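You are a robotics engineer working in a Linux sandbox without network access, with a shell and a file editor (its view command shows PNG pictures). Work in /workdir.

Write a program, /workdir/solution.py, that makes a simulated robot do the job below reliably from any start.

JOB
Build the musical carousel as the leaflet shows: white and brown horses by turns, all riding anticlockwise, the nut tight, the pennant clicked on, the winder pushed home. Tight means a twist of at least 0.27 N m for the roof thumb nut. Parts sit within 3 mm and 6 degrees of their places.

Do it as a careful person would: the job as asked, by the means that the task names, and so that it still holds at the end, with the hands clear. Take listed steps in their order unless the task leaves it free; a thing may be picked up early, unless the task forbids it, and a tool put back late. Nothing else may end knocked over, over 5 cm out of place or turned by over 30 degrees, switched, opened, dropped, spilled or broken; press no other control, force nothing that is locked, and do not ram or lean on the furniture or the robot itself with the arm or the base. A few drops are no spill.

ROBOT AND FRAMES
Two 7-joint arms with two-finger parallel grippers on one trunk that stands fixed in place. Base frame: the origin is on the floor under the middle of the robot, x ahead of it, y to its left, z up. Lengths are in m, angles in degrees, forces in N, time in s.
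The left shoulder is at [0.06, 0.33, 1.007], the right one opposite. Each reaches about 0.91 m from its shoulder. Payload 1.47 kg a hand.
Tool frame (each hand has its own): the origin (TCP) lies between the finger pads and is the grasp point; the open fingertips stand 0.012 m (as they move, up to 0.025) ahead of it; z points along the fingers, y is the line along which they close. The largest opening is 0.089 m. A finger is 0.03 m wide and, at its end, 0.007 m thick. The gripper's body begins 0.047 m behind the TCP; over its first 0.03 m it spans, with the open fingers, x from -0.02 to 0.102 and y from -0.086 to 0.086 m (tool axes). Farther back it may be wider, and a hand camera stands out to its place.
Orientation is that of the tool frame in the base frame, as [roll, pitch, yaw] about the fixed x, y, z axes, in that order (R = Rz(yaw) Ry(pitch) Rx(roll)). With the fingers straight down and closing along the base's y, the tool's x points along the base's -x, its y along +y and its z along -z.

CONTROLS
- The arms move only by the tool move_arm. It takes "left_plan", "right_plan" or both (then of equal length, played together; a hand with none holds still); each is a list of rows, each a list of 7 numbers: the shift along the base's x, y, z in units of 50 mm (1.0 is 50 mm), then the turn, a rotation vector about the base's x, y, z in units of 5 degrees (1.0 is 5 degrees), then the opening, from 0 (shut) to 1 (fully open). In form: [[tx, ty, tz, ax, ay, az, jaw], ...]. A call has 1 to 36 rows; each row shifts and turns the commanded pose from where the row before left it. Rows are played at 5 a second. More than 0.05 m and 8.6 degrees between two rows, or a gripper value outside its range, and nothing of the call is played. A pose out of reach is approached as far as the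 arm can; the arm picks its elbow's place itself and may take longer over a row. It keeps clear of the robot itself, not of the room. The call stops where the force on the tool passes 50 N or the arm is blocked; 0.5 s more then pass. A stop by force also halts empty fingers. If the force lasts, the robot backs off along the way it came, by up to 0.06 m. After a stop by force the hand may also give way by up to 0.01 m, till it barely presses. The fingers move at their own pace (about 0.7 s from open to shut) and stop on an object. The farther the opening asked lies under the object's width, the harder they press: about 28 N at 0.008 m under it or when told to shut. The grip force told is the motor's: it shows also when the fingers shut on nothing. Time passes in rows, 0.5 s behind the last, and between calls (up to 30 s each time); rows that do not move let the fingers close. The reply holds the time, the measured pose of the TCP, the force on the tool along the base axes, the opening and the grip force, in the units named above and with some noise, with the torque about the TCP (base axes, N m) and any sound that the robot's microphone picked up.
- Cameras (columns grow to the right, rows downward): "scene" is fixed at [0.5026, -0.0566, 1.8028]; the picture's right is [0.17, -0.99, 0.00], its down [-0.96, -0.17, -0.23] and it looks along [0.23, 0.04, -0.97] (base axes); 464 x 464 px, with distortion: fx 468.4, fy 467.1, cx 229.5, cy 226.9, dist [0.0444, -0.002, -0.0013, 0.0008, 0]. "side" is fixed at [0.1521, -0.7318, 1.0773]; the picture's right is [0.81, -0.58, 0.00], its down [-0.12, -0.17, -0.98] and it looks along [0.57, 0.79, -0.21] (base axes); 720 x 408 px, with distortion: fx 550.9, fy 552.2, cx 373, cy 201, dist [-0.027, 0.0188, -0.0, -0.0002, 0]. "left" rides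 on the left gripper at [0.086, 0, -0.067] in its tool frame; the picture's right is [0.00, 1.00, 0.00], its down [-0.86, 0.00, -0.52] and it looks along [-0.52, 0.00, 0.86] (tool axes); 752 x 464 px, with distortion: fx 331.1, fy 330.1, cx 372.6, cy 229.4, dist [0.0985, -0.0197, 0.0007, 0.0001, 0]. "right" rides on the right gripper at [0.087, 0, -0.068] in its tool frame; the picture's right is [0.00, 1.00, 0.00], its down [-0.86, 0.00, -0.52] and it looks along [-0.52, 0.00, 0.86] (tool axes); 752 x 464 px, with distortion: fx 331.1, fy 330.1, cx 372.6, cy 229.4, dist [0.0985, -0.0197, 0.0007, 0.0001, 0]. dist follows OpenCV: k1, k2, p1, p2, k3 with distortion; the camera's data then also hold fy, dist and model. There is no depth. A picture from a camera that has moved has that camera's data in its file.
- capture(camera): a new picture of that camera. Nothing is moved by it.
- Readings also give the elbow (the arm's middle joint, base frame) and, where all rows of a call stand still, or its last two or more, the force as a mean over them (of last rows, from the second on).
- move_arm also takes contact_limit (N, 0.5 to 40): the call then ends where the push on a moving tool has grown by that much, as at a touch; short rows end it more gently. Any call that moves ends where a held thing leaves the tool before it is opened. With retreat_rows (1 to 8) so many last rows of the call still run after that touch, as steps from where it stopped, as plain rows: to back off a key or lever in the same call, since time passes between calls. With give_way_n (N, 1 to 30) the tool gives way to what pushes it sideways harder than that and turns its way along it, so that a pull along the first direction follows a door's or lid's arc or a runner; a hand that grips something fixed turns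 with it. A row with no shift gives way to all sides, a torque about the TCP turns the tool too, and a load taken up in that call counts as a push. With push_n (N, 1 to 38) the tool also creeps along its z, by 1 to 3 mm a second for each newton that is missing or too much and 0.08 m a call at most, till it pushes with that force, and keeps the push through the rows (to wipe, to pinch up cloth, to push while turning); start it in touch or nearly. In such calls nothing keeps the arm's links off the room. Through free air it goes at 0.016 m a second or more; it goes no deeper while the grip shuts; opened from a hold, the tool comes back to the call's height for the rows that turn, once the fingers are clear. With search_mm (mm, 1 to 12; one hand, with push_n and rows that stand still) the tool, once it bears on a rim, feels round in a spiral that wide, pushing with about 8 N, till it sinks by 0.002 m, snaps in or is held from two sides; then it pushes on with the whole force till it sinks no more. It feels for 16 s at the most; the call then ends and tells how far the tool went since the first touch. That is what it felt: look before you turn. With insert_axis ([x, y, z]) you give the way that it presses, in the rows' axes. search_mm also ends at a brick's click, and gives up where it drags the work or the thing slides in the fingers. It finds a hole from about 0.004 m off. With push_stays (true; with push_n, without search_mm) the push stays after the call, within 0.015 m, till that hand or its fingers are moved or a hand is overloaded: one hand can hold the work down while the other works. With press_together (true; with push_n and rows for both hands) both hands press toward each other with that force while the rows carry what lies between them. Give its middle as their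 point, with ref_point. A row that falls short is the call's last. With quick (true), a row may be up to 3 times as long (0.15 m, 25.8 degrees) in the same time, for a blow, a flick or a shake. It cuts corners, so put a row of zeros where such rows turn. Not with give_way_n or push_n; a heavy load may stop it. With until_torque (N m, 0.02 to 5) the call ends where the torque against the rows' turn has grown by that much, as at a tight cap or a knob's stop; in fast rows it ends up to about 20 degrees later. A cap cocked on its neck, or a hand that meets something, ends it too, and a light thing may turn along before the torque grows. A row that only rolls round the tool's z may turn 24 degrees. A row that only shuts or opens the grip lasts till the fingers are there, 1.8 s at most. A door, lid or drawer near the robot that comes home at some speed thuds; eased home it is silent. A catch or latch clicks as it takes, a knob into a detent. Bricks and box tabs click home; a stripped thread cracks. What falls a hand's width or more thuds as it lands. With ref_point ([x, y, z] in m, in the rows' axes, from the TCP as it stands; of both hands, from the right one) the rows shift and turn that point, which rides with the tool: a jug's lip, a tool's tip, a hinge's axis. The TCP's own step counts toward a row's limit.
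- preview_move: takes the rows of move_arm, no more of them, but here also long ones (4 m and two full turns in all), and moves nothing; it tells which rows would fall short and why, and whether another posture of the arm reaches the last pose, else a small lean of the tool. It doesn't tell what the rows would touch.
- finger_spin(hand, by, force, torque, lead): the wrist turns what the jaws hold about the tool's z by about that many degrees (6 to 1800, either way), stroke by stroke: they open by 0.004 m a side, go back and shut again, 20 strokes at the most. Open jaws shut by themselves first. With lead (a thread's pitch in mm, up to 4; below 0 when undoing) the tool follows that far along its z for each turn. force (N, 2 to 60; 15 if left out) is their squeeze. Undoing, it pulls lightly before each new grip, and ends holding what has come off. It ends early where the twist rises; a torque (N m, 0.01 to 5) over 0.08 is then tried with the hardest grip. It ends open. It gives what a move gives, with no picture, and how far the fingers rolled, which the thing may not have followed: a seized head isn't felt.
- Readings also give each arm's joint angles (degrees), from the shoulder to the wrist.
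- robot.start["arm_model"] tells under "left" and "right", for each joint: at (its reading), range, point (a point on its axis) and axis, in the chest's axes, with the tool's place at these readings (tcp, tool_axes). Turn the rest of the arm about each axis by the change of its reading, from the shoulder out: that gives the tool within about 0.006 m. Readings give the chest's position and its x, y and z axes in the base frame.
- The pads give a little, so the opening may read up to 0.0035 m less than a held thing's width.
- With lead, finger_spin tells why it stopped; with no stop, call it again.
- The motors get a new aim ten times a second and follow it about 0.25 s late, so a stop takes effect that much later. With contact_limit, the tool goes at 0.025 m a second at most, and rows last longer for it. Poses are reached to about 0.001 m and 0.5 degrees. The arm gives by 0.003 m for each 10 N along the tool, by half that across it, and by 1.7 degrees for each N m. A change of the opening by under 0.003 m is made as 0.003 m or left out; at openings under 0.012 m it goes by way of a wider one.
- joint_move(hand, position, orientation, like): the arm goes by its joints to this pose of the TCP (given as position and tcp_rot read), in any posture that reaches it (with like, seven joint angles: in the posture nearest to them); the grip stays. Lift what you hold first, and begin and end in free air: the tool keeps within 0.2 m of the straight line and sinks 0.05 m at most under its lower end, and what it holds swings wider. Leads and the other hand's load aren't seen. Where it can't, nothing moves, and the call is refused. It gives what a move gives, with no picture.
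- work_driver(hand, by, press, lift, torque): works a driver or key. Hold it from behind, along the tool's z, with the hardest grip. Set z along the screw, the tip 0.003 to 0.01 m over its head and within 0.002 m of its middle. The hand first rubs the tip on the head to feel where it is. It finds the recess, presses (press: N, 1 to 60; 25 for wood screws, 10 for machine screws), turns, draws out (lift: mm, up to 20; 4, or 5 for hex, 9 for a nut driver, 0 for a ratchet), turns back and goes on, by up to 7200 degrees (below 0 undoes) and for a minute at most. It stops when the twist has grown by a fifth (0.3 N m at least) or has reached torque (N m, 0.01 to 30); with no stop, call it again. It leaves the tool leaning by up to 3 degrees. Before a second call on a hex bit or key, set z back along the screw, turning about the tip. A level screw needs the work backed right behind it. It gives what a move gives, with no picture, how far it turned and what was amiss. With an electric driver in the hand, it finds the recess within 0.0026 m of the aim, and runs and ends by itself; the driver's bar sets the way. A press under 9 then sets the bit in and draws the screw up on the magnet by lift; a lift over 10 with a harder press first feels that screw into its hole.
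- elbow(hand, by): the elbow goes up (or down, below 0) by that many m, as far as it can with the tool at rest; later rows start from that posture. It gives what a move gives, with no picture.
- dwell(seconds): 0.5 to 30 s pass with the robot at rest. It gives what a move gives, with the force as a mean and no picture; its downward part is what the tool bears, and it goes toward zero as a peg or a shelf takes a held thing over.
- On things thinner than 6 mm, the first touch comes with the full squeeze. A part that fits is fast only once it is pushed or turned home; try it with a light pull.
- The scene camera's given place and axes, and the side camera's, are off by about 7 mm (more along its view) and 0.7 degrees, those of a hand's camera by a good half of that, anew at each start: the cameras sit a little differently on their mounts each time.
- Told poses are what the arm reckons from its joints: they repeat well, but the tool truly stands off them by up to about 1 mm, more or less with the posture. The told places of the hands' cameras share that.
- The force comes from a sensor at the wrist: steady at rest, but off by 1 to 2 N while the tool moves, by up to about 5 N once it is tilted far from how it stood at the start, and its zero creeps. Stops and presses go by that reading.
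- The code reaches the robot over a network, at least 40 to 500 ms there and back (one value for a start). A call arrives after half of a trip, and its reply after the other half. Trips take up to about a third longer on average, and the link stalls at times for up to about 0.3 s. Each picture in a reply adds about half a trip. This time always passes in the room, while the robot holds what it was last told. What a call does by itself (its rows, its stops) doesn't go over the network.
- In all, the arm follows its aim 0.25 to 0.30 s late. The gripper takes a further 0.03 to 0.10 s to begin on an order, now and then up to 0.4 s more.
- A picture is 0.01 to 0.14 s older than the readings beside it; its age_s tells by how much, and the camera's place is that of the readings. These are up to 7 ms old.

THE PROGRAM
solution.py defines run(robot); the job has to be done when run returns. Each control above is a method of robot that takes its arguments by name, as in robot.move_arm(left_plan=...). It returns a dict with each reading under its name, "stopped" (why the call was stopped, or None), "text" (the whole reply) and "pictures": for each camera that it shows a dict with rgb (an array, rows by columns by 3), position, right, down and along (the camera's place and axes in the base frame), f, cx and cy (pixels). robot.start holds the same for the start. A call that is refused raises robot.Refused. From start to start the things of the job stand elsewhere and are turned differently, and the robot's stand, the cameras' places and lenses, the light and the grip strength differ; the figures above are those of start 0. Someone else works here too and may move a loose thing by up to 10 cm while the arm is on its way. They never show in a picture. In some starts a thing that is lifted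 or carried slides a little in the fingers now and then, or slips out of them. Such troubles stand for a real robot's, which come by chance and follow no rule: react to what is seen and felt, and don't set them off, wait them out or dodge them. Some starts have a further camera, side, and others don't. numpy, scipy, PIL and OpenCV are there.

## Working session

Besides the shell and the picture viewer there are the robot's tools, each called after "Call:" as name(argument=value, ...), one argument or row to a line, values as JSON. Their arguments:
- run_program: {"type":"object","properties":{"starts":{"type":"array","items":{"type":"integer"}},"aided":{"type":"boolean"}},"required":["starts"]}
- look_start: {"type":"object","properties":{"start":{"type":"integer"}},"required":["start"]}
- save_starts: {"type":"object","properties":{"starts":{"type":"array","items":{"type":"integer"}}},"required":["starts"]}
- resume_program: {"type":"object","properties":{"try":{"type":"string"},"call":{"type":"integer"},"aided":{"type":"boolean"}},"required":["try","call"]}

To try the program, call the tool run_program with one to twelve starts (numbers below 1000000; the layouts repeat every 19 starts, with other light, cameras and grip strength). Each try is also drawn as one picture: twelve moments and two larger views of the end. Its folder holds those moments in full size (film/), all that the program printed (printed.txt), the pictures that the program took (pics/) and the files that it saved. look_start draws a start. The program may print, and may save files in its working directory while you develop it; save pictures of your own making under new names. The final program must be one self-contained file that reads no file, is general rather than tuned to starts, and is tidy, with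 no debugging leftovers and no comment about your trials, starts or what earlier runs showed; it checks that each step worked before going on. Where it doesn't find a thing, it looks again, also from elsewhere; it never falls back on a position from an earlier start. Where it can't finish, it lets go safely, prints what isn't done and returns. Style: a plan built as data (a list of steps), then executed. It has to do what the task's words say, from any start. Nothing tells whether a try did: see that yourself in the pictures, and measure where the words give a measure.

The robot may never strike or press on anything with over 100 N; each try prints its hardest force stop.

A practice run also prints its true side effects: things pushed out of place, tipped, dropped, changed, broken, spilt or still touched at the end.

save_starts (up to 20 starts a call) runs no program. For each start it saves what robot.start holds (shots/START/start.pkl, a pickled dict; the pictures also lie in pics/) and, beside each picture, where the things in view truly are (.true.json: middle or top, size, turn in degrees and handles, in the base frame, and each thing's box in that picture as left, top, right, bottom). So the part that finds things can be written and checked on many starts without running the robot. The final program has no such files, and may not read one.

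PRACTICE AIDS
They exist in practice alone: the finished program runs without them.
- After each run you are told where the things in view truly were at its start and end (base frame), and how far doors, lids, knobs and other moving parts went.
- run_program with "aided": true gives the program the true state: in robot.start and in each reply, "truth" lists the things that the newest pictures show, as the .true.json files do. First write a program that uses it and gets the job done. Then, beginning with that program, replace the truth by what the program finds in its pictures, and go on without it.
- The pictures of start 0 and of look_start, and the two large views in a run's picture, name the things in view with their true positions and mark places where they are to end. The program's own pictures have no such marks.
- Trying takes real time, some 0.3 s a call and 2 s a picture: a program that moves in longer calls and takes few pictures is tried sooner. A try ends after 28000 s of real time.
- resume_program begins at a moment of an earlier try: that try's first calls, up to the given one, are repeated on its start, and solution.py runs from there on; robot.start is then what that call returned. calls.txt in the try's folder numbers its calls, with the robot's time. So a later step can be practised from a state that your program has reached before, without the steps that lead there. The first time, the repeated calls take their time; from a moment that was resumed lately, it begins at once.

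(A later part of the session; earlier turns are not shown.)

```bash
cd /workdir && cat src/d_arm.py
```

```text
# ---------------------------------------------------------------- the arms

WIDEST = 89 * MM
STILL = [0] * 6
HAND_CAMERA = shift(0.0865, 0, -0.068) @ turn(z=90) @ turn(x=-31.13)


class Trouble(Exception):
    """A step didn't go as it should."""


class Shortfall(Trouble):
    """A step was done, but could be done better; nothing has gone astray."""

    def __init__(self, text, bearable=False):
        super().__init__(text)
        self.bearable = bearable


class NoGrip(Trouble):
    """A part can't be taken as it lies."""


def leaning(heading, tilt):
    """The tool turned so that its fingers point down and by `tilt` toward `heading`.

    The hand's camera looks toward `heading`, 31 degrees higher than the fingers.
    """
    return turn(z=heading) @ turn(y=180 - tilt)


def heading_of(pose):
    return yaw_of(pose @ turn(y=180))


def looking_at(point, heading, tilt, distance):
    """The tool's pose that has the point in the middle of the hand camera's picture."""
    return shift(*point) @ leaning(heading, tilt) @ shift(*-apply(HAND_CAMERA, distance * UP))


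def fingertips(opening):
    """How far the fingertips stand ahead of the TCP: the fingers swing on 55 mm links."""
    return np.sqrt(0.055 ** 2 - (0.0355 - (WIDEST - opening) / 2) ** 2) - 0.030


def slabs(*levels):
    return Block([(x, y, z) for xs, ys, z in levels for x in xs for y in ys], HIDDEN)


@lru_cache(maxsize=None)
def gripper_solids(opening_mm):
    """The fingers, their links, the body with the box on its back, the camera and its stalk."""
    half, tip = opening_mm / 2, fingertips(opening_mm * MM) / MM
    solids = []
    for s in (-1, 1):
        solids += [slabs(((-15, 15), (s * half, s * (half + 7.5)), tip),
                         ((-15, 15), (s * half, s * (half + 16)), tip - 40)),
                   slabs(((-16, 16), (s * half, s * (half + 20)), tip - 38),
                         ((-16, 16), (s * 14, s * (60 + 0.6 * half)), -42),
                         ((-16, 16), (s * 14, s * (60 + 0.6 * half)), -70))]
    return solids + [slabs(((-20, 29), (-53, 53), -47), ((-38, 38), (-48, 48), -155)),
                     slabs(((-40, 40), (-52, 40), -155), ((-40, 40), (-52, 40), -230)),
                     box((-58, -30), (-35, 35), (-122, -84), HIDDEN),
                     upright([(71, -86), (98, -69), (109, -90), (83, -107)], (-14, 14), HIDDEN),
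                     upright([(34, -131), (34, -119), (76, -93), (82, -101)], (-6, 6), HIDDEN)]


def underside(pose, opening, load=None):
    """The height of the lowest point of the gripper and its load."""
    solids = gripper_solids(round(opening / MM)) + ([load] if load else [])
    return (np.concatenate([solid.corners for solid in solids]) @ pose[2, :3]).min() + pose[2, 3]


def envelope(part):
    directions = unit(np.array(np.meshgrid(*[np.arange(-2, 3)] * 3)).reshape(3, -1).T)
    return Block(part.surface[np.unique((part.surface @ directions.T).argmax(axis=0))] / MM, ANY, part.local)


def strain(joints):
    """From 0 to 1 as the elbow or the wrist nears the end of its easy range."""
    return np.abs((joints[3:] - [98, 0, 86, 0]) / [62, 120, 64, 165]).max()


class Chain:
    """An arm's joints, to tell which poses it reaches at ease with the elbow up."""

    def __init__(self, start, side):
        model = start["arm_model"][side]
        chest = shift(*start["chest position"])
        chest[:3, :3] = np.array(start["chest axes"]).T
        self.at = np.array(model["at"])
        self.points = apply(chest, model["point"])
        self.axes = unit(np.array(model["axis"]) @ chest[:3, :3].T)
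        self.tool = chest @ shift(*model["tcp"])
        self.tool[:3, :3] = chest[:3, :3] @ np.array(model["tool_axes"]).T

    def forward(self, joints):
        turns = Rotation.from_rotvec(self.axes * np.radians(joints - self.at)[:, None]).as_matrix()
        pose, points, axes = np.eye(4), [], []
        for point, axis, rotation in zip(self.points, self.axes, turns):
            points.append(apply(pose, point))
            axes.append(pose[:3, :3] @ axis)
            joint = shift(*(point - rotation @ point))
            joint[:3, :3] = rotation
            pose = pose @ joint
        return pose @ self.tool, np.array(points), np.array(axes)

    def bearing(self, pose):
        """The direction from the shoulder to the wrist."""
        x, y, _ = apply(pose, -0.247 * UP) - self.points[0]
        return np.degrees(np.arctan2(y, x))

    def wound(self, pose):
        """The tool's heading, counted so that it never passes the last joint's stop."""
        return self.bearing(pose) + wrap(heading_of(pose) - self.bearing(pose) - 180)

    def posture(self, pose, seed=None):
        """Joint angles for the pose, or None where the arm would be stretched or cramped."""
        sense, bearing = np.sign(self.axes[0, 2]), self.bearing(pose)
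        joints = np.array([sense * bearing, 30, 0, 85, 0, 65, sense * (bearing - self.wound(pose))]
                          if seed is None else seed, float)
        for _ in range(20):
            now, points, axes = self.forward(joints)
            error = np.r_[pose[:3, 3] - now[:3, 3], 0.3 * np.radians(rotvec(pose @ inv(now)))]
            if norm(error) < 0.5 * MM:
                return joints if strain(joints) < 1 else None
            effect = np.r_[np.cross(axes, now[:3, 3] - points).T, 0.3 * axes.T] * [1, 1, 0, 1, 1, 1, 1]
            step = effect.T @ np.linalg.solve(effect @ effect.T + 1e-4 * np.eye(6), error)
            joints += np.degrees(step) * min(1, 0.4 / np.abs(step).max())
        return None


class Hand:
    """One arm with its gripper and camera.  `error` is how the tool was last seen off its told pose."""

    def __init__(self, robot, side):
        self.robot, self.side = robot, side
        self.chain, self.camera = Chain(robot.start, side), Camera()
        self.outward = 1 if side == "left" else -1
        self.rest = shift(0.5, 0.48 * self.outward, 1.03) @ leaning(-120 * self.outward, 0)
        self.error, self.held, self.gripped, self.heard = np.eye(4), None, 0.0, ""
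        self.take_in(robot.start)
        self.opening = self.width

    def read(self, name):
        return np.array(self.reply[f"{self.side}_{name}"], float)

    def take_in(self, reply):
        self.reply = reply
        self.heard += str(reply.get("heard") or "")
        self.told, self.width = shift(*self.read("position")), float(self.read("width"))
        self.told[:3, :3] = Rotation.from_euler("xyz", self.read("tcp_rot"), degrees=True).as_matrix()

    @property
    def pose(self):
        return self.error @ self.told

    @property
    def gripper(self):
        return Body("gripper", gripper_solids(round(self.width / MM)), self.pose)

    @property
    def forearm(self):
        elbow, _, wrist = self.chain.forward(self.read("joint angles"))[1][3:6]
        length, pose = norm(wrist - elbow) / MM, shift(*elbow)
        pose[:3, :3] = Rotation.align_vectors(wrist - elbow, UP)[0].as_matrix()
        profile = [(0, -60, HIDDEN), (60, -40, HIDDEN), (60, length + 40, HIDDEN), (0, length + 60)]
        return Body("forearm", [Lathe(profile)], pose, spacing=0.02)

    @property
    def load(self):
        """A block round what the hand holds, in the tool's frame."""
        return envelope(self.held) if self.held else None

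    def bringing(self, pose):
        """The tool's pose that has the held part at this pose."""
        return pose @ inv(self.held.local)

    def play(self, rows, **options):
        """Plays the rows; tells why they were cut short, or None."""
        jaw = float(np.clip(self.opening / WIDEST, 0, 1))
        for first in range(0, len(rows), 36):
            plan = [[float(value) for value in row] + [jaw] for row in rows[first:first + 36]]
            self.take_in(self.robot.move_arm(**{f"{self.side}_plan": plan}, **options))
            if self.held and self.width < self.gripped - 5 * MM:
                part, self.held = self.held, None
                part.attach(None if part.parent is self else part.parent)
                raise Trouble(f"the {part.name} slipped out of the fingers")
            if self.reply["stopped"]:
                return self.reply["stopped"]
        return None

    def move(self, *goals, pace=0.045, spin=8.5, pause=0, **options):
        """Goes straight from goal to goal, in rows of `pace` m and `spin` degrees at most."""
        rows = []
        for start, goal in zip((self.pose, *goals), goals):
            move, twist = goal[:3, 3] - start[:3, 3], rotvec(goal @ inv(start))
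            count = int(max(norm(move) / pace, norm(twist) / spin)) + 1
            rows += [[*move / count / 0.05, *twist / count / 5]] * count
        return self.play(rows + [STILL] * pause, **options)

    def settle(self, goal, point=(0, 0, 0)):
        """Goes to a nearby pose, with this point of the tool's frame as exactly as the arm's steps allow."""
        if np.abs(rotvec(goal @ inv(self.pose))).max() > 0.5:
            self.move(goal, pace=0.01, pause=1)
        for gain in (1, 0.8, 0.6, 0.6):
            off = apply(goal, point) - apply(self.pose, point)
            if norm(off) < 0.6 * MM:
                break
            self.move(shift(*gain * off) @ self.pose, pace=0.01, pause=1)

    def circle(self, point, goal):
        """Goes round the upright through the point to a pose."""
        angle = self.chain.wound(self.pose) - self.chain.wound(goal)
        yaws = np.linspace(angle, 0, 2 + int(abs(angle) / 7.5))[1:]
        self.move(*[shift(*point) @ turn(z=yaw) @ shift(*-point) @ goal for yaw in yaws], pause=1)
        self.move(goal, pause=1)

    def feel(self, goal):
        """Goes slowly to a nearby pose; tells whether nothing stood in the way."""
        return any(not self.move(goal, pace=0.005, contact_limit=4) or norm((goal - self.pose)[:3, 3]) < 1.5 * MM
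                   for _ in range(2))

    def torque_about(self, point):
        """The torque on the tool about the upright through the point."""
        return (self.read("ft_torque") + np.cross(self.pose[:3, 3] - point, self.read("force")))[2]

    def jaws(self, opening):
        self.opening = opening
        self.play([STILL] * 2)

    def swing(self, goal):
        """Goes to a pose in free air by the joints, which also sets the elbow upright."""
        angles = Rotation.from_matrix(goal[:3, :3]).as_euler("xyz", degrees=True)
        self.take_in(self.robot.joint_move(hand=self.side, position=goal[:3, 3].tolist(),
                                           orientation=angles.tolist(),
                                           like=self.chain.posture(goal).tolist()))

    def look(self):
        picture = self.robot.capture(camera=self.side)["pictures"][self.side]
        fingers = Body("fingers", gripper_solids(round(self.width / MM))[:5], self.told)
        return View(picture, self.camera, [fingers], self.told @ HAND_CAMERA)

    def clearance(self, pose, opening, points, joints=None, load=None):
        """The least distance of the gripper, its load and the forearm from the points, up to 0.05 m."""
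        solids = gripper_solids(round(opening / MM)) + ([load] if load else [])
        local = apply(inv(pose), points[((points - apply(pose, -0.07 * UP)) ** 2).sum(axis=1) < 0.24 ** 2])
        least = 0.05
        for solid in solids:
            near = local[((local - solid.centre) ** 2).sum(axis=1) < (solid.radius + least) ** 2]
            least = min(least, solid.distance(near))
        if joints is not None:
            elbow, _, wrist = self.chain.forward(joints)[1][3:6]
            arm = np.linspace(elbow, wrist, 8)
            high = points[points[:, 2] > arm[:, 2].min() - 0.12][::3]
            least = min(least, norm(high[:, None] - arm).min(initial=1.0) - 0.07)
        return least

    def between(self, start, goal, pace=0.03):
        """Poses on the straight way, turning the way round that the wrist allows."""
        swing = self.chain.wound(goal) - self.chain.wound(start)
        lean = rotvec(inv(turn(z=swing) @ start) @ goal)
        move = goal[:3, 3] - start[:3, 3]
        count = int(np.ceil(max(norm(move) / pace, (abs(swing) + norm(lean)) / 7.9) - 1e-6))
        upright_start = shift(*-start[:3, 3]) @ start
        return [shift(*(start[:3, 3] + share * move)) @ turn(z=share * swing) @ upright_start
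                @ turn(*share * lean) for share in np.arange(1, count + 1) / max(count, 1)]

    def route(self, goal, points):
        """The shortest way to the goal over some stops in free air that keeps clear of the points, or None."""
        start, load = self.pose, self.load
        margins = [self.clearance(end, self.opening, points, self.chain.posture(end), load) - 2 * MM
                   for end in (start, goal)]
        floor = min(FELT_HEIGHT + 0.015, *[underside(end, self.opening, load) - 2 * MM for end in (start, goal)])

        def passable(poses):
            joints = None
            for pose in poses:
                margin = min(0.02, *[least + 0.15 * max(0, norm(pose[:3, 3] - end[:3, 3]) - 0.04)
                                     for least, end in zip(margins, (start, goal))])
                joints = self.chain.posture(pose, joints)
                if (joints is None or underside(pose, self.opening, load) < floor
                        or self.clearance(pose, self.opening, points, joints, load) < margin):
                    return False
            return True

        stops = []
        for end in (start, goal):
            places = [end[:3, 3] + rise * way for rise in (0.04, 0.09, 0.15, 0.22) for way in (UP, -end[:3, 2])]
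            places += product((0.54, 0.62), self.outward * np.array([-0.1, 0.05, 0.2, 0.35]), (0.9, 1.0, 1.08))
            stops += [shift(*(place - end[:3, 3])) @ end for place in places]
        stops = [start, goal] + [stop for stop in stops if passable([stop])]
        spots = np.array([[*stop[:3, 3], self.chain.wound(stop) / 300] for stop in stops])
        lengths, legs = norm(spots[:, None] - spots) + 0.03, {}
        for _ in range(400):
            before, path = dijkstra(lengths, indices=0, return_predecessors=True)[1], [1]
            while path[0] > 0:
                path.insert(0, before[path[0]])
            if path[0] < 0:
                break
            for a, b in zip(path, path[1:]):
                if (a, b) not in legs:
                    legs[a, b] = passable(self.between(stops[a], stops[b], 0.012))
                    lengths[a, b] *= legs[a, b]
            if all(legs[leg] for leg in zip(path, path[1:])):
                return [pose for a, b in zip(path, path[1:]) for pose in self.between(stops[a], stops[b]) + [stops[b]]]
        return None
```

```bash
cd /workdir && cat src/e_bench.py src/f_grip.py
```

```text
# ---------------------------------------------------------------- the workbench

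# What each hand looks at first: how far out and back on the board, heading, tilt and distance.
SURVEY = [(0.2, -0.04, 90, -10, 0.26), (0.2, -0.02, 20, 5, 0.28), (0.13, -0.02, -90, 0, 0.3),
          (0.05, -0.03, -55, 25, 0.3), (0.19, -0.05, -165, -22, 0.31)]


class Bench:
    """The two hands, and the board with the parts as far as they have been found."""

    def __init__(self, robot):
        self.robot, self.hands = robot, [Hand(robot, side) for side in ("left", "right")]
        self.overhead, self.parts = Camera(), kit()
        self.board, self.leaflet, self.stands = Body("board", BOARD), Body("leaflet", LEAFLET, spacing=0.03), []

    @property
    def things(self):
        return [body for body in (self.board, *self.stands, *self.parts.values()) if body.pose is not None]

    @property
    def lost(self):
        return [part for part in self.parts.values() if part.local is None]

    def named(self, name):
        return self.parts.get(name, self.board)

    def other(self, hand):
        return self.hands[hand is self.hands[0]]

    # ------------------------------------------------------------ getting about

    def obstacles(self, hand, without=()):
        """Points on all that the hand has to keep clear of."""
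        bodies = [body for body in (*self.things[1:], self.leaflet) if body not in (hand.held, *without)]
        if self.other(hand) not in without:
            bodies += [self.other(hand).gripper, self.other(hand).forearm]
        return np.concatenate([apply(body.pose, body.surface) for body in bodies])

    def travel(self, hand, goal, *keep_off):
        poses = hand.route(goal, np.concatenate([self.obstacles(hand), *keep_off]))
        if poses is None:
            raise Trouble(f"the {hand.side} hand has no free way")
        if hand.move(*poses, pause=1):
            raise Trouble(f"the {hand.side} hand was stopped on its way")
        if norm((goal - hand.pose)[:3, 3]) > 8 * MM or norm(rotvec(goal @ inv(hand.pose))) > 4:
            raise Trouble(f"the {hand.side} hand fell short of its aim")

    def park(self, hand):
        if norm(hand.pose[:3, 3] - hand.rest[:3, 3]) > 0.02:
            self.travel(hand, hand.rest)

    def stand_back(self):
        """Opens the hands a little, draws them back from whatever they are at, and parks them."""
        for hand in self.hands:
            hand.held = None
            hand.jaws(min(hand.width + 8 * MM, WIDEST))
            if hand.clearance(hand.pose, hand.opening, self.obstacles(hand)) < 0.01:
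                hand.move(hand.pose @ BACK_OFF, pace=0.005, contact_limit=8)
        for hand in self.hands * 2:
            with suppress(Trouble):
                self.park(hand)

    def watch(self, hand, point, across=None):
        """Brings a free hand to where its camera sees the point, best at right angles to a heading."""
        points, hiding = self.obstacles(hand), self.things + [self.other(hand).gripper]
        hand.opening, choices = WIDEST, []
        for heading, tilt, distance in product(range(0, 360, 15), (15, 30, 45), (0.2, 0.24, 0.28)):
            pose = looking_at(point, heading, tilt, distance)
            askew = 0 if across is None else np.cos(np.radians(heading - across)) ** 2
            swing = abs(hand.chain.wound(pose) - hand.chain.wound(hand.pose)) / 360
            choices.append((2 * askew + 5 * distance + abs(tilt - 30) / 100 + swing / 2, pose))
        for _, pose in sorted(choices, key=lambda choice: choice[0]):
            eye = (pose @ HAND_CAMERA)[:3, 3]
            if underside(pose, hand.opening) < FELT_HEIGHT + 0.03 or hand.clearance(pose, hand.opening, points) < 0.03:
                continue
            if cast(hiding, eye, unit(point - eye)[None])[0][0] > norm(point - eye) - 0.03:
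                joints = hand.chain.posture(pose)
                if joints is None or hand.clearance(pose, hand.opening, points, joints) < 0.02:
                    continue
                poses = hand.route(pose, points)
                if poses and not hand.move(*poses, pause=1):
                    return True
        return False

    # ------------------------------------------------------------ finding things

    def look(self, hand, *watched):
        """Takes a picture; learns from it where the hand truly is, and how the parts have shifted."""
        view = hand.look()
        view.fingers += [self.other(hand).gripper, self.other(hand).forearm]
        held = [each.held for each in self.hands if each.held]
        still = [thing for thing in self.things if thing not in held]
        frees = [thing.free(0.7 if thing in watched else 0.05) for thing in still if isinstance(thing, Part)]
        fit([view], still, [Free(view, 1, 0.1), *frees], held, (8, 5, 3, 2), density=6)
        hand.error = view.pose @ inv(view.told @ hand.camera.mount)
        view.fingers[0].pose = hand.pose
        return view

    def expect_all_in_place(self, views):
        for part in self.parts.values():
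            if not part.parent and part.pose is not None and has_gone(views, part, self.things):
                raise Trouble(f"the {part.name} isn't where it was")

    def look_down(self):
        return View(self.robot.capture(camera="scene")["pictures"]["scene"], self.overhead)

    def overviews(self):
        """Pictures of the whole table: from above, then from each hand held high."""
        yield self.look_down()
        for hand in self.hands:
            hand.swing(looking_at((0.75, 0.05 * hand.outward, FELT_HEIGHT), 180, -20, 0.52))
            view = hand.look()
            hand.swing(hand.rest)
            yield view

    def find_board(self):
        for view in self.overviews():
            for self.board.pose in list(felt_patches(view)):
                learn_felt([view], [self.board])
                fit([view], [self.board], [Free(self.board, 10, (0, 0, 3))])
                self.leaflet.pose = self.board.pose
                if agreement([view], self.board, []) > 0.5 and self.locate(self.parts["drum"], [view]):
                    return view
        raise Trouble("the board with the drum is not to be seen")

    def felt_grid(self, beyond, spacing=2.5 * MM):
        """Places on the felt and so far beyond it, as far as the table goes in front."""
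        side, back = FELT_SIZE / 2
        x, y = np.meshgrid(np.arange(-side - beyond, side + beyond, spacing),
                           np.arange(-back - min(beyond, 0.03), back + beyond, spacing))
        return apply(self.board.pose, np.stack([x, y, 0 * x], axis=-1)) * [1, 1, 0] + FELT_HEIGHT * UP

    def ground(self, places):
        """The places, moved up or down onto whatever lies there."""
        eye = apply(self.board.pose, 10 * UP)
        rays = unit(places.reshape(-1, 3) - eye)
        depth = np.minimum(cast(self.things, eye, rays)[0], (TABLE_HEIGHT - eye[2]) / rays[:, 2])
        return (eye + depth[:, None] * rays).reshape(places.shape)

    def standing(self, part, views, others):
        """Poses in which the part may stand upright: their agreement, the doubt about them, and the pose."""
        search, part.fallen = Search(views, others[1:] + [self.leaflet]), False
        yaws = yaw_of(self.board.pose) + np.arange(0, max(part.period, 1), 15.0)
        guesses = list(search.guesses(part, shift(z=part.raised), self.felt_grid(0.03), yaws))
        for support, part.pose in guesses:
            if support > max(0.2, *[0.75 * guess[0] for guess in guesses]):
                showing = best_views(views, part.middle)
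                if np.ptp(part.surface[:, 0]) > 0.1:
                    fit(showing, [part], [part.free(10)], others, (16, 11), density=6)
                fit(showing, [part], [part.free(5)], others, (8, 5, 3), density=6)
                for part.pose in search.likely_turns(part):
                    fit(showing, [part], [part.free(5)], others, (5, 3, 2), density=6)
                    yield agreement(showing, part, others), 0, part.pose

    def lying(self, part, views, others):
        """The same for poses in which it may lie after a fall; those that sink into the ground are doubtful."""
        places, part.fallen = self.ground(self.felt_grid(0.08)), True
        x, y = np.meshgrid(*[np.arange(-0.05, 0.05, 2.5 * MM)] * 2)
        for spot in Search(views, others[1:] + [self.leaflet]).spots(part, places):
            showing = best_views(views, spot)
            search, around = Search(showing, others[1:] + [self.leaflet]), spot + np.stack([x, y, 0 * x], axis=-1)
            drops = {0, round(spot[2] - FELT_HEIGHT, 2)}
            guesses = [guess for drop in drops for lie in part.lies()
                       for guess in search.guesses(part, lie, around - drop * UP, np.arange(0, 360.0, 15), count=1)]
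            for support, part.pose in sorted(guesses, key=lambda guess: -guess[0])[:20]:
                if support > 0.2:
                    fit(showing, [part], [part.free(8)], others, (8, 6, 4), density=6)
                    fit(showing, [part], [part.free(4)], others, (4, 3, 2))
                    sunk = min(spot[2], FELT_HEIGHT) - part.lowest
                    yield agreement(showing, part, others), 0.05 + 30 * max(0, sunk - 2 * MM), part.pose

    def locate(self, part, views, fallen=False, least=SEEN):
        """Searches the pictures for a loose part, which may have fallen; tells whether it was found."""
        found = []
        for search in [self.standing] + [self.lying] * (fallen and part.tips > 0):
            part.pose = None
            found += [each for each in search(part, views, self.things) if each[0] > least]
        log("LOCATE", part.name, *["%.2f/%d" % (s - d, tilt_of(p)) for s, d, p in sorted(found, key=lambda f: f[1] - f[0])[:7]])
        _, doubt, part.pose = max(found, key=lambda each: each[0] - each[1], default=(0, 1, None))
        part.fallen = doubt > 0
        if part.home is None and not part.fallen:
            part.home = shift(*part.pose[:2, 3], self.board.pose[2, 3]) @ turn(z=yaw_of(part.pose))
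            self.stands += [Body("stand", part.stand, part.home)] * bool(part.stand)
        return part.pose is not None

    def tour(self, look, veer=0):
        """Pictures of the board from both hands, which stay well above whatever may stand on it."""
        drum = self.parts["drum"]
        spindle = apply(drum.home if drum.pose is None else drum.pose,
                        Lathe([(45, 100, ANY), (45, 215, ANY), (0, 215)]).surface(0.01))
        unknown = np.r_[self.felt_grid(0, 0.016).reshape(-1, 3) + 0.1 * UP, spindle]
        views = []
        for hand in self.hands:
            hand.opening = WIDEST
            for out, back, heading, tilt, distance in SURVEY:
                point = apply(self.board.pose, (-hand.outward * out, back, 0))
                point[2] = FELT_HEIGHT
                with suppress(Trouble):
                    self.travel(hand, looking_at(point, hand.outward * (heading + veer), tilt, distance), unknown)
                    views.append(look(hand))
            self.travel(hand, hand.rest, unknown)
        return views

    def calibrate(self, views, reaches):
        """Fits the cameras' mounts together with all that has been found."""
        found = [part for part in self.parts.values() if part.pose is not None]
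        frees = [Free(hand.camera, 6, 0.6) for hand in self.hands] + [Free(self.overhead, 20, 1.5)]
        frees += [Free(self.board, (6, 6, 1), (0, 0, 1))] + [part.free(5) for part in found]
        fit(views, [self.board, *found], frees, self.stands, reaches, density=7)
        learn_felt(views, self.things)

    def survey(self):
        for hand in self.hands:
            hand.swing(hand.rest)
        overview, views = self.find_board(), self.tour(Hand.look)
        learn_felt(views, self.things)
        drum = self.parts["drum"]
        rough = drum.pose[:3, 3]
        nearest_first = sorted(views, key=lambda view: -unit(rough - view.eye) @ view.pose[:3, 2])
        if not any(self.locate(drum, [view]) for view in nearest_first):
            raise Trouble("the hands' cameras don't show the drum")
        correction = shift(*(drum.pose[:3, 3] - rough)[:2], FELT_HEIGHT - self.board.pose[2, 3])
        self.board.pose = self.leaflet.pose = correction @ self.board.pose
        if overview.camera is self.overhead:
            self.overhead.mount = inv(overview.told) @ correction @ overview.told
        self.calibrate(views + [overview], (16, 11, 7, 4))
        for part in self.parts.values():
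            self.locate(part, views)
        self.calibrate(views + [overview], (4, 2))
        self.seek(views)

    def review(self):
        """Looks the board over again for loose parts that aren't where they were."""
        views = self.tour(self.look)
        for part in self.parts.values():
            if not part.parent and part.pose is not None:
                if refit(best_views(views, part.middle, 3), part, self.things) < SEEN:
                    part.pose = None
        self.seek(views)

    def seek(self, views):
        """Searches for the lost parts in these pictures, and then in new ones from elsewhere."""
        for veer, least in ((0, SEEN), (35, FAINT), (-35, FAINT)):
            if veer and self.lost:
                views = views + self.tour(self.look, veer)
            for part in self.lost:
                if self.locate(part, views, fallen=True, least=least): log("FOUND", part.name, fmt(part.pose)); near(part)

# ---------------------------------------------------------------- choosing a grip

ALL_ROUND = range(0, 360, 10)
BACK_OFF = shift(z=-0.06)


@dataclass
class Grip:
    """The tool's pose in the part's frame, the part's width there, and the openings to take and leave it.

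    A grip that holds less surely than the others has a `cost`.
    """
    tool: np.ndarray
    width: float
    wide: float
    loose: float
    cost: float


def grips(width, corner, headings, tilts, inset=0, play=(16, 8), cost=0):
    """Grips whose lowest finger corner lies `inset` short of the point `corner`; all in mm."""
    return [Grip(shift(*np.array(corner) * MM) @ turn(z=heading) @ shift(-np.sign(tilt) * inset * MM)
                 @ leaning(0, tilt) @ shift(-np.sign(tilt) * 15 * MM, 0, -fingertips(width * MM)),
                 width * MM, (width + play[0]) * MM, (width + play[1]) * MM, cost)
            for tilt in tilts for heading in headings]


def grips_as_it_lies(part):
    """Grips from above at the part's holds, with the fingers closing level; those by a pad's edge cost more."""
    found = []
    for rank, (width, frames) in enumerate(part.holds):
        slopes = np.abs((part.pose @ frames)[:, 2, 1])
        level = frames[slopes < min(slopes.min() + 0.04, 0.5)]
        for frame, tilt, aside, deep in product(level[::len(level) // 13 + 1], ALL_ROUND,
                                                (-12, -9, -5, 0, 5, 9, 12), (2, 3.5, 5.5, 9, 15)):
            tool = frame @ leaning(0, tilt) @ shift(aside * MM, 0, deep * MM - fingertips(width))
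            if (part.pose @ tool)[2, 2] < -0.35:
                cost = rank + 3 / deep + 3 / (15 - abs(aside))
                found.append(Grip(tool, width, width + 14 * MM, width + 12 * MM, cost))
    return found


def awkwardness(hand, stations, points, limit):
    """How near the arm comes to its limits and to the points, at these poses with these openings."""
    total = 0
    for pose, opening in stations:
        joints = hand.chain.posture(pose) if total < limit else None
        if joints is None:
            return np.inf
        total += strain(joints) ** 12 + 3 * MM / max(hand.clearance(pose, opening, points, joints), 1e-6)
    return total


def fits(grip, part):
    """Whether the fingers touch the part nowhere but where they grip it."""
    points = apply(inv(grip.tool), part.surface)
    return all(solid.distance(points) > 0 for opening in (grip.width + 2.5 * MM, grip.loose, grip.wide)
               for solid in gripper_solids(round(opening / MM)))


def choose_grip(bench, step, hands):
    """The hand, grip and seat with which the part is best taken and set in."""
    part, base, felt = bench.named(step.part), bench.named(step.base), bench.board.pose[2, 3]
    ground, seats = min(felt, part.lowest), step.seats(part, base)
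    possible = [grip for grip in step.grips
                if underside(part.pose @ grip.tool, grip.width) > ground + 0.4 * MM and fits(grip, part)]
    wheeled = [turn(z=share * (step.wheel - base.wheeled)) for share in (0.5, 1) if step.wheel]
    best, choice = 15.0, None
    for hand in hands:
        other = bench.other(hand)
        points = bench.obstacles(hand, without=[part] + [other] * (not other.held))
        takes = [part.pose @ grip.tool for grip in possible]
        costs = np.add.outer([grip.cost + awkwardness(hand, [(take, grip.wide), (take @ BACK_OFF, grip.wide)], points, best)
                              for grip, take in zip(possible, takes)], [cost for cost, _ in seats])
        costs += 2 * max(0, -hand.outward * part.pose[1, 3])
        for which, where in zip(*np.unravel_index(np.argsort(costs, axis=None), costs.shape)):
            if costs[which, where] > best:
                break
            grip, seat = possible[which], seats[where][1]
            leave, *later = [base.pose @ onward @ seat @ grip.tool for onward in (np.eye(4), *wheeled)]
            if underside(leave, grip.width) < felt + 0.4 * MM:
                continue
            swing = abs(hand.chain.wound(takes[which]) - hand.chain.wound(leave))
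            cost = costs[which, where] + swing / 600 + 2 * (swing > 15) + 3 * (swing > 200)
            stations = [(pose @ back, grip.loose) for pose in (leave, *later) for back in (np.eye(4), BACK_OFF)]
            stations.append((base.pose @ step.before(seat) @ grip.tool, grip.width))
            cost += awkwardness(hand, stations, points, best - cost)
            if cost < best:
                best, choice = cost, (hand, grip, seat)
    if choice is None:
        raise NoGrip(f"no hand can take the {part.name} as it lies")
    return choice


def easy_stroke(hand, place, grip, angle):
    """The grip turned anticlockwise round a place, in steps of 6 degrees, over the arc that strains the arm least."""
    poses = sorted((turn(z=yaw) @ grip.tool for yaw in range(0, 360, 6)),
                   key=lambda pose: hand.chain.wound(place @ pose))
    postures = [hand.chain.posture(place @ pose) for pose in poses]
    strains = np.array([1.5 if joints is None else strain(joints) for joints in postures])
    count = angle // 6 + 1
    first = np.convolve(strains ** 8, np.ones(count), "valid").argmin()
    if strains.min() > 1:
        raise Trouble(f"the {hand.side} hand doesn't reach the nut")
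    return [poses[index] for index in range(first, first + count) if strains[index] < 1]
```

```bash
cd /workdir && cat src/g_steps.py
```

```text
# ---------------------------------------------------------------- the steps

PITCH = 1 * MM
SNUG, TIGHT, AMPLE = 0.12, 0.27, 0.36
PLATFORM_SEAT = shift(z=55 * MM) @ turn(z=-90)
LEAN_FORWARD = shift(z=6 * MM) @ turn(y=2.5) @ shift(z=-6 * MM)


@dataclass
class Step:
    """An action on a part, whose seat is entered for `depth` mm against `way`; both are in the base's frame.

    Once it sits, the hand turns with it about the base's axis by `wheel` degrees.
    """
    action: Callable
    part: str
    base: str
    seat: np.ndarray
    depth: float
    grips: list
    way: tuple = (0, 0, 1)
    wheel: int = 0

    def __str__(self):
        return f"{self.action.__name__.replace('_', ' ')} the {self.part}"

    def seats(self, part, base):
        """The seat with its cost, turned in ways that make no difference to the part; best as it came."""
        lying = yaw_of(part.pose) - yaw_of(base.pose @ self.seat if part.parent else base.pose)
        nearest = lying - wrap(lying, part.period) if part.period else lying
        return [(4 * abs(count), self.seat @ turn(z=nearest + count * (part.period or 30)))
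                for count in ((0, -1, 1) if part.period < 360 else (0,))]

    def before(self, seat, gap=6):
        """The part's pose `gap` mm short of where it begins to go in."""
        return shift(*np.array(self.way) * (self.depth + gap) * MM) @ seat


class Detour(Step):
    """Sets a part down on the board so that it can be taken better; its `seat` is a list of costs and poses."""

    def seats(self, part, base):
        return [(cost, inv(base.pose) @ pose) for cost, pose in self.seat]


def detours(bench, part):
    """The step that stands an awkwardly lying part upright, and the one that first lays it in the open."""
    others = np.concatenate([apply(thing.pose, thing.surface) for thing in bench.things[1:] if thing is not part])
    places, home, tree = bench.felt_grid(-0.04, 0.01).reshape(-1, 3), part.home, KDTree(others[:, :2])
    if home is None:
        home = bench.board.pose
    room, spots = tree.query(places[:, :2])[0] - np.abs(places[:, 0] - 0.66) / 4, []
    for _ in range(4):
        spots.append(shift(*(places[room.argmax()] - home[:3, 3])[:2]) @ home)
        room[norm(places - spots[-1][:3, 3]) < 0.07] = -1

    def clear(seats):
        return [(cost, seat) for cost, seat in seats if tree.query(apply(seat, part.surface)[:, :2])[0].min() > 8 * MM]

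    tilt, axis, yaws = tilt_of(part.pose), unit(np.cross(part.pose[2, :3], UP)), range(-150, 181, 30)
    choices = grips_as_it_lies(part)
    if part.stand is HOLDER:
        horses = np.array([thing.pose[:3, 3] for thing in bench.things if isinstance(thing, Part) and thing is not part])
        empty = [stand.pose for stand in bench.stands
                 if stand.solids is HOLDER and norm(horses - stand.pose[:3, 3]).min() > 0.015]
        seats = [(abs(yaw) / 45, holder @ turn(z=yaw)) for holder in empty for yaw in yaws]
    else:
        leans = [lean for lean in (0, 8, 16, 24) if lean <= tilt / 2] + [90] * int(tilt > 140)
        seats = clear((min(lean, 50) / 10 + abs(yaw) / 90 * (part.period == 360),
                       spot @ turn(z=yaw) @ part.resting(turn(*lean * axis)))
                      for spot in (home, *spots) for yaw in yaws for lean in leans)
    yield Detour(Task.set_down, part.name, "board", seats, 13 * (part.stand is HOLDER), choices)
    lying = [spot @ turn(z=yaw) @ part.resting(turn(*90 * axis)) for spot in spots for yaw in yaws if tilt > 30]
    yield Detour(Task.set_down, part.name, "board", clear((2 + 2 * seat[0, 2], seat) for seat in lying), 0, choices)


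class Task:
    """One go at a step, which may use the share `leeway` of the job's tolerances."""

    def __init__(self, bench, step, leeway=1.0):
        self.bench, self.step, self.leeway = bench, step, leeway
        self.part, self.base, self.drum = map(bench.named, (step.part, step.base, "drum"))
        self.hand = self.watcher = self.grip = self.seat = self.came_from = None

    @property
    def goal(self):
        return self.base.pose @ self.seat

    @property
    def way(self):
        return self.base.pose[:3, :3] @ self.step.way

    @property
    def to_go(self):
        return (self.part.pose[:3, 3] - self.goal[:3, 3]) @ self.way

    @property
    def entered(self):
        beside = norm((self.part.pose - self.goal)[:3, 3] - self.to_go * self.way)
        return beside < 5 * MM and self.to_go < (self.step.depth - 4) * MM

    def advance(self, distance, **options):
        return self.hand.move(shift(*-self.way * distance) @ self.hand.pose, **options)

    def before(self, gap=6):
        """The tool's pose that has the part `gap` mm short of where it begins to go in."""
        return self.hand.bringing(self.base.pose @ self.step.before(self.seat, gap))

    def attempt(self):
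        for part in (self.drum, self.part):
            if part.pose is None:
                raise Trouble(f"the {part.name} is not to be found")
        try:
            self.step.action(self)
        except Trouble:
            checkpoint("trouble")
            with suppress(Trouble):
                self.give_up()
            raise

    # ------------------------------------------------------------ taking and leaving

    def choose(self, *hands):
        self.hand, self.grip, self.seat = choose_grip(self.bench, self.step, hands)
        self.watcher = self.bench.other(self.hand)
        log("STEP", self.step, self.hand.side, "heading %.0f tilt %.0f" % (heading_of(self.grip.tool), 180 - tilt_of(self.grip.tool)), fmt(self.grip.tool))

    def reach(self):
        """Looks at the part from near, and brings the open fingers round it."""
        bench, hand, part, grip = self.bench, self.hand, self.part, self.grip
        hand.opening = max(grip.wide, 0.05)
        bench.travel(hand, part.pose @ grip.tool @ BACK_OFF)
        was = part.pose
        view = bench.look(hand, part, self.drum)
        log("TAKE", part.name, fmt(inv(was) @ part.pose), "err", fmt(inv(hand.told) @ hand.pose), scores(bench, [view])); near(part)
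        bench.expect_all_in_place([view])
        hand.opening = grip.wide
        hand.move(part.pose @ grip.tool @ shift(z=-0.035), pace=0.01)
        if not hand.feel(part.pose @ grip.tool):
            raise Trouble(f"the fingers met something beside the {part.name}")
        hand.settle(part.pose @ grip.tool)

    def grasp(self):
        hand, part, grip = self.hand, self.part, self.grip
        if not self.watcher.held:
            self.bench.park(self.watcher)
        self.reach()
        hand.jaws(0)
        if not -4 * MM < hand.width - grip.width < 2.5 * MM:
            raise Trouble(f"the fingers didn't get hold of the {part.name}")
        hand.held, hand.gripped = part, hand.width

    def carry(self):
        """Takes the part and brings it before its seat, where the other hand looks on."""
        self.grasp()
        hand, part = self.hand, self.part
        off = inv(hand.pose) @ part.pose @ self.grip.tool
        self.came_from, part.parent = part.pose, hand
        part.local = shift(off[0, 3], 0, off[2, 3]) @ turn(y=rotvec(off)[1]) @ inv(self.grip.tool)
        if not self.entered:
            hand.move(shift(z=0.025) @ hand.pose, pace=0.008)
            self.bench.travel(hand, self.before())
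        self.bench.watch(self.watcher, part.pose[:3, 3], heading_of(hand.pose))
        checkpoint("lined " + part.name)

    def fetch(self):
        """Chooses a grip and carries the part; one that lies awkwardly is first set down better."""
        for _ in range(4):
            with suppress(NoGrip):
                self.choose(*self.bench.hands)
                return self.carry()
            if self.part.parent:
                self.judge(0)
            for step in detours(self.bench, self.part):
                with suppress(NoGrip):
                    detour = Task(self.bench, step)
                    detour.choose(*self.bench.hands)
                    detour.attempt()
                    break
            else:
                break
        raise NoGrip(f"no hand can take the {self.part.name} as it lies")

    def let_go(self):
        self.hand.held = None
        self.hand.jaws(self.grip.loose)
        self.hand.move(self.hand.pose @ BACK_OFF, pace=0.015, pause=2)

    def leave(self):
        """Lets go and checks in the pictures that the part sits in its place."""
        bench, part = self.bench, self.part
        part.parent, part.local, part.fallen = self.base, self.step.seat, False
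        self.let_go()
        views = [bench.look(each, self.drum, self.base) for each in bench.hands]
        refit(views, part, bench.things)
        for _ in range(2):
            fit(views, [part], [Free(part, 2, (2, 2, 4 * bool(part.period)))], bench.things, (6, 3, 2))
        log("LEFT", part.name, fmt(inv(self.step.seat) @ part.local), scores(bench, views)); near(part, self.base)
        if agreement(views, part, bench.things) < SEEN:
            part.attach(None)
            raise Trouble(f"the {part.name} isn't to be seen in its place")
        self.judge(self.leeway)

    def judge(self, leeway):
        off = inv(self.step.seat) @ self.part.local
        distance, angle = norm(off[:3, 3]) / MM, norm(rotvec(off))
        if max(distance / 3, angle / 6) > leeway:
            raise Shortfall(f"the {self.part.name} sits {distance:.1f} mm and {angle:.1f} degrees off",
                            bearable=distance < 3 and angle < 6)

    def give_up(self):
        """Sets a part that is still held down where it came from, unless it is in its seat already."""
        hand, part = self.hand, self.part
        if hand and part.parent is hand:
            try:
                if not self.entered and self.withdraw(0.012):
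                    self.bench.travel(hand, hand.bringing(shift(z=0.02) @ self.came_from))
                    hand.feel(hand.bringing(self.came_from))
            finally:
                part.attach(None)

    # ------------------------------------------------------------ finding the way in

    def sight(self):
        """Finds the held part and its base in the pictures of both hands."""
        bench, part, base = self.bench, self.part, self.base
        was, base_was = part.local, base.pose
        views = [bench.look(each, self.drum) for each in (self.hand, self.watcher)]
        refit(views, part, bench.things)
        fit(views, [base], [base.free(0.3)], bench.things, (10, 6, 3))
        fit(views, [part, base], [part.free(0.5), base.free(0.3), Free(views[1], 0.3, 0)], bench.things, (3, 2))
        log("SIGHT", fmt(inv(was) @ part.local), "base", fmt(inv(base_was) @ base.pose), [round(float(agreement([v], p, bench.things)), 2) for p in (part, base) for v in views]); near(part)

    def line_up(self):
        """Brings the part right before the mouth of its seat, or square with it if it is in already."""
        self.sight()
        gap = self.to_go / MM - self.step.depth if self.entered else 2.5
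        self.hand.settle(self.before(gap), self.part.local[:3, 3])

    def enter(self):
        """Sets the part into the mouth of its seat; where it lands on the rim, aims anew and feels round."""
        for tries in range(1, 13):
            self.line_up()
            if not self.entered:
                self.advance(9 * MM, pace=0.0015, contact_limit=1.5, pause=1)
            log("PECK", fmt(inv(self.goal) @ self.part.pose))
            for _ in range(3):
                if not self.entered:
                    self.advance(1.3 * MM, pace=0.0007)
                    log("COAX", fmt(inv(self.goal) @ self.part.pose), self.hand.read("force"))
            if tries % 4 == 0 and not self.entered:
                self.hand.play([STILL] * 2, push_n=2, search_mm=3, insert_axis=(-self.way).tolist())
                log("SEARCH", fmt(inv(self.goal) @ self.part.pose))
            if self.entered:
                return
            self.withdraw((self.step.depth + 6) * MM - self.to_go)
        raise Trouble(f"the {self.part.name} doesn't find its way in")

    def withdraw(self, distance):
        """Draws the part back from its seat; tells whether it came freely."""
        goal = shift(*self.way * distance) @ self.hand.pose
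        self.advance(-2 * MM, pause=1)
        return self.hand.feel(goal)

    def lower(self):
        """Slides the part on till it touches its seat."""
        for _ in range(12):
            if self.to_go < 0:
                return
            if self.to_go > 0.015:
                self.advance(min(self.to_go - 0.008, 0.06), pace=0.005, contact_limit=2.5, pause=2)
                continue
            self.advance(self.to_go + 3 * MM, pace=0.002, contact_limit=2.5, pause=2)
            log("AT", fmt(inv(self.goal) @ self.part.pose))
            if self.to_go < 1.5 * MM:
                return
        raise Trouble(f"the {self.part.name} sticks short of its seat")

    def twist(self, angle, axis, spin=8.0, pause=3, **options):
        """Turns the hand clockwise about the upright through a point."""
        count = int(np.ceil(abs(angle) / spin))
        return self.hand.play([[0, 0, 0, 0, 0, -angle / count / 5]] * count + [STILL] * pause,
                              ref_point=(axis - self.hand.pose[:3, 3]).tolist(), **options)

    # ------------------------------------------------------------ the actions

    def set_in(self):
        self.fetch()
        self.enter()
        self.lower()
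        self.leave()

    def set_down(self):
        """Stands a part in a holder or sets it on the felt, and finds how it has settled there."""
        bench, part = self.bench, self.part
        self.carry()
        if self.step.depth:
            self.enter()
        else:
            self.line_up()
        self.lower()
        part.attach(None)
        part.fallen = tilt_of(part.pose) > 45
        if not part.fallen:
            part.pose = shift(*part.pose[:2, 3], bench.board.pose[2, 3]) @ turn(z=yaw_of(part.pose))
        self.let_go()
        views = [bench.look(each) for each in bench.hands]
        if refit(views, part, bench.things) < SEEN:
            raise Trouble(f"the {part.name} didn't stay as it was set down")
        log("DOWN", part.name, fmt(part.pose), scores(bench, views)); near(part)

    def push_home(self):
        """Slides the winder in by small steps, till the light drum gives way with it."""
        self.fetch()
        for _ in range(4):
            self.line_up()
            while self.to_go > -0.7 * MM:
                before, stride = self.to_go, np.clip(self.to_go + MM, 2 * MM, 3.5 * MM)
                self.advance(stride, pace=0.0009, pause=1)
                self.bench.look(self.watcher, self.drum)
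                log("AT", fmt(inv(self.goal) @ self.part.pose), fmt(self.drum.pose))
                if before - self.to_go < stride / 4:
                    break
            if self.to_go < 1.5 * MM:
                return self.leave()
            self.advance(self.to_go - (self.step.depth + 6) * MM, pace=0.005, pause=2)
        raise Trouble("the winder doesn't find its way in")

    def mount(self):
        """Sets a horse in and by it turns the platform square with the drum.

        It is left leaning forward in its socket, since one that leans sideways swings round in time.
        """
        self.fetch()
        self.enter()
        self.lower()
        hand, platform = self.hand, self.base
        while platform.wheeled < self.step.wheel:
            self.twist(-30, platform.pose[:3, 3], spin=2.5, pause=1)
            platform.local, platform.wheeled = platform.local @ turn(z=30), platform.wheeled + 30
        self.sight()
        log("ASKEW", fmt(platform.local), fmt(inv(self.goal) @ self.part.pose))
        platform.local = shift(*platform.local[:2, 3]) @ PLATFORM_SEAT @ turn(z=platform.wheeled)
        hand.settle(hand.bringing(self.goal @ LEAN_FORWARD), self.part.local[:3, 3])
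        self.leave()

    def screw_on(self):
        """Runs the nut down, stroke by stroke, till it is snug."""
        self.fetch()
        self.enter()
        self.advance(4 * MM, pace=0.001, contact_limit=2, pause=1)
        hand, nut, seated = self.hand, self.part, self.goal[2, 3]
        place = shift(z=self.to_go) @ self.goal
        axis, stroke = place[:3, 3], easy_stroke(hand, place, self.grip, 96)
        hand.held, nut.parent, nut.local = None, self.drum, self.seat
        log("STROKE", axis * 1000, [round(heading_of(place @ p)) for p in stroke]); checkpoint("on thread")
        for _ in range(45):
            hand.jaws(self.grip.loose)
            hand.move(shift(z=3 * MM) @ hand.pose, pause=1)
            hand.circle(axis, place @ stroke[-1])
            hand.jaws(0)
            start = hand.pose
            if self.twist(6 * len(stroke) - 6, axis, push_n=5, insert_axis=[0, 0, -1], until_torque=SNUG):
                if axis[2] < seated + 2.5 * MM:
                    break
                continue
            # The hand gives way to the nut, so the stroke's fixed point is the spindle's true place.
            motion = hand.pose @ inv(start)
            axis[:2] += 0.7 * np.linalg.solve(np.eye(2) - motion[:2, :2], (apply(motion, axis) - axis)[:2])
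            axis[2] = max(axis[2] + PITCH * yaw_of(motion) / 360, seated)
        else:
            raise Trouble("the nut doesn't come snug")
        log("SNUG", axis * 1000, fmt(self.drum.pose))
        hand.jaws(self.grip.loose)
        hand.move(shift(z=5 * MM) @ hand.pose, pause=1)
        self.leave()

    def wring(self, axis):
        """Twists the nut by small steps, till the fingers have slipped by one of its flats; gives the torque."""
        hand, idle, twists = self.hand, [], [0]
        for _ in range(4):
            hand.play([STILL])
            idle.append(hand.torque_about(axis))
        hand.jaws(0)
        while 3 * len(twists) <= -self.step.wheel and np.mean(twists[-2:]) < AMPLE:
            self.twist(3, axis, pause=0)
            twists.append(hand.torque_about(axis) - np.mean(idle))
        log("TWISTS", np.array(twists), hand.read("grip_force"))
        self.twist(-2, axis, pause=0)
        hand.jaws(self.grip.wide)
        return np.convolve(twists, (0.5, 0.5)).max()

    def tighten(self):
        """Twists the nut tight, while the other hand holds the drum by its winder."""
        steady, nut, peak = Task(self.bench, HOLD_WINDER), self.part, 0
        steady.part.local = steady.step.seat
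        steady.choose(*self.bench.hands)
        steady.grasp()
        self.choose(steady.watcher)
        self.reach()
        for enough in (AMPLE, AMPLE - 0.03, TIGHT):
            peak = max(peak, self.wring(nut.pose[:3, 3]))
            self.bench.look(self.hand, self.drum); truth("nut", "l drum", "l roof")
            self.hand.circle(nut.pose[:3, 3], nut.pose @ self.grip.tool)
            if peak >= enough:
                break
        steady.let_go()
        self.leave()
        if peak < TIGHT:
            raise Shortfall(f"the fingers slip on the nut at {peak:.2f} N m")

    def click_on(self):
        """Presses on the pennant's shoulder, harder each time, till it is heard to snap on."""
        self.choose(*self.bench.hands)
        self.bench.park(self.watcher)
        self.reach()
        hand = self.hand
        hand.jaws(self.grip.width)
        self.advance(6 * MM, pace=0.0015, contact_limit=2, pause=1)
        for force in (15, 27, 38, 38):
            hand.play([STILL] * 10, push_n=force, insert_axis=[0, 0, -1])
            clicked = any("snap" in each.heard for each in self.bench.hands)
            log("PRESS", force, clicked)
            if clicked:
                break
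        hand.move(shift(z=0.004 + force * 0.7 * MM) @ hand.pose, pace=0.01, pause=1)
        hand.move(self.part.pose @ self.grip.tool, pace=0.005, contact_limit=2)
        self.leave()
        if not clicked:
            raise Shortfall("the pennant doesn't click")

    def touch_up(self):
        """Nudges the winder's wings with both fingers' slanting ends, which lays it level and pushes it home."""
        self.part.local = self.step.seat
        self.choose(*self.bench.hands)
        self.bench.park(self.watcher)
        self.reach()
        self.bench.watch(self.watcher, self.part.pose[:3, 3], heading_of(self.hand.pose))
        start = self.hand.pose
        self.advance(16 * MM, pace=0.001, contact_limit=2.5, pause=1)
        log("LEVEL", (self.hand.pose - start)[:3, 3] * 1000, self.hand.read("force"))
        self.hand.move(shift(z=8 * MM) @ self.hand.pose, pace=0.002)
        self.leave()
```

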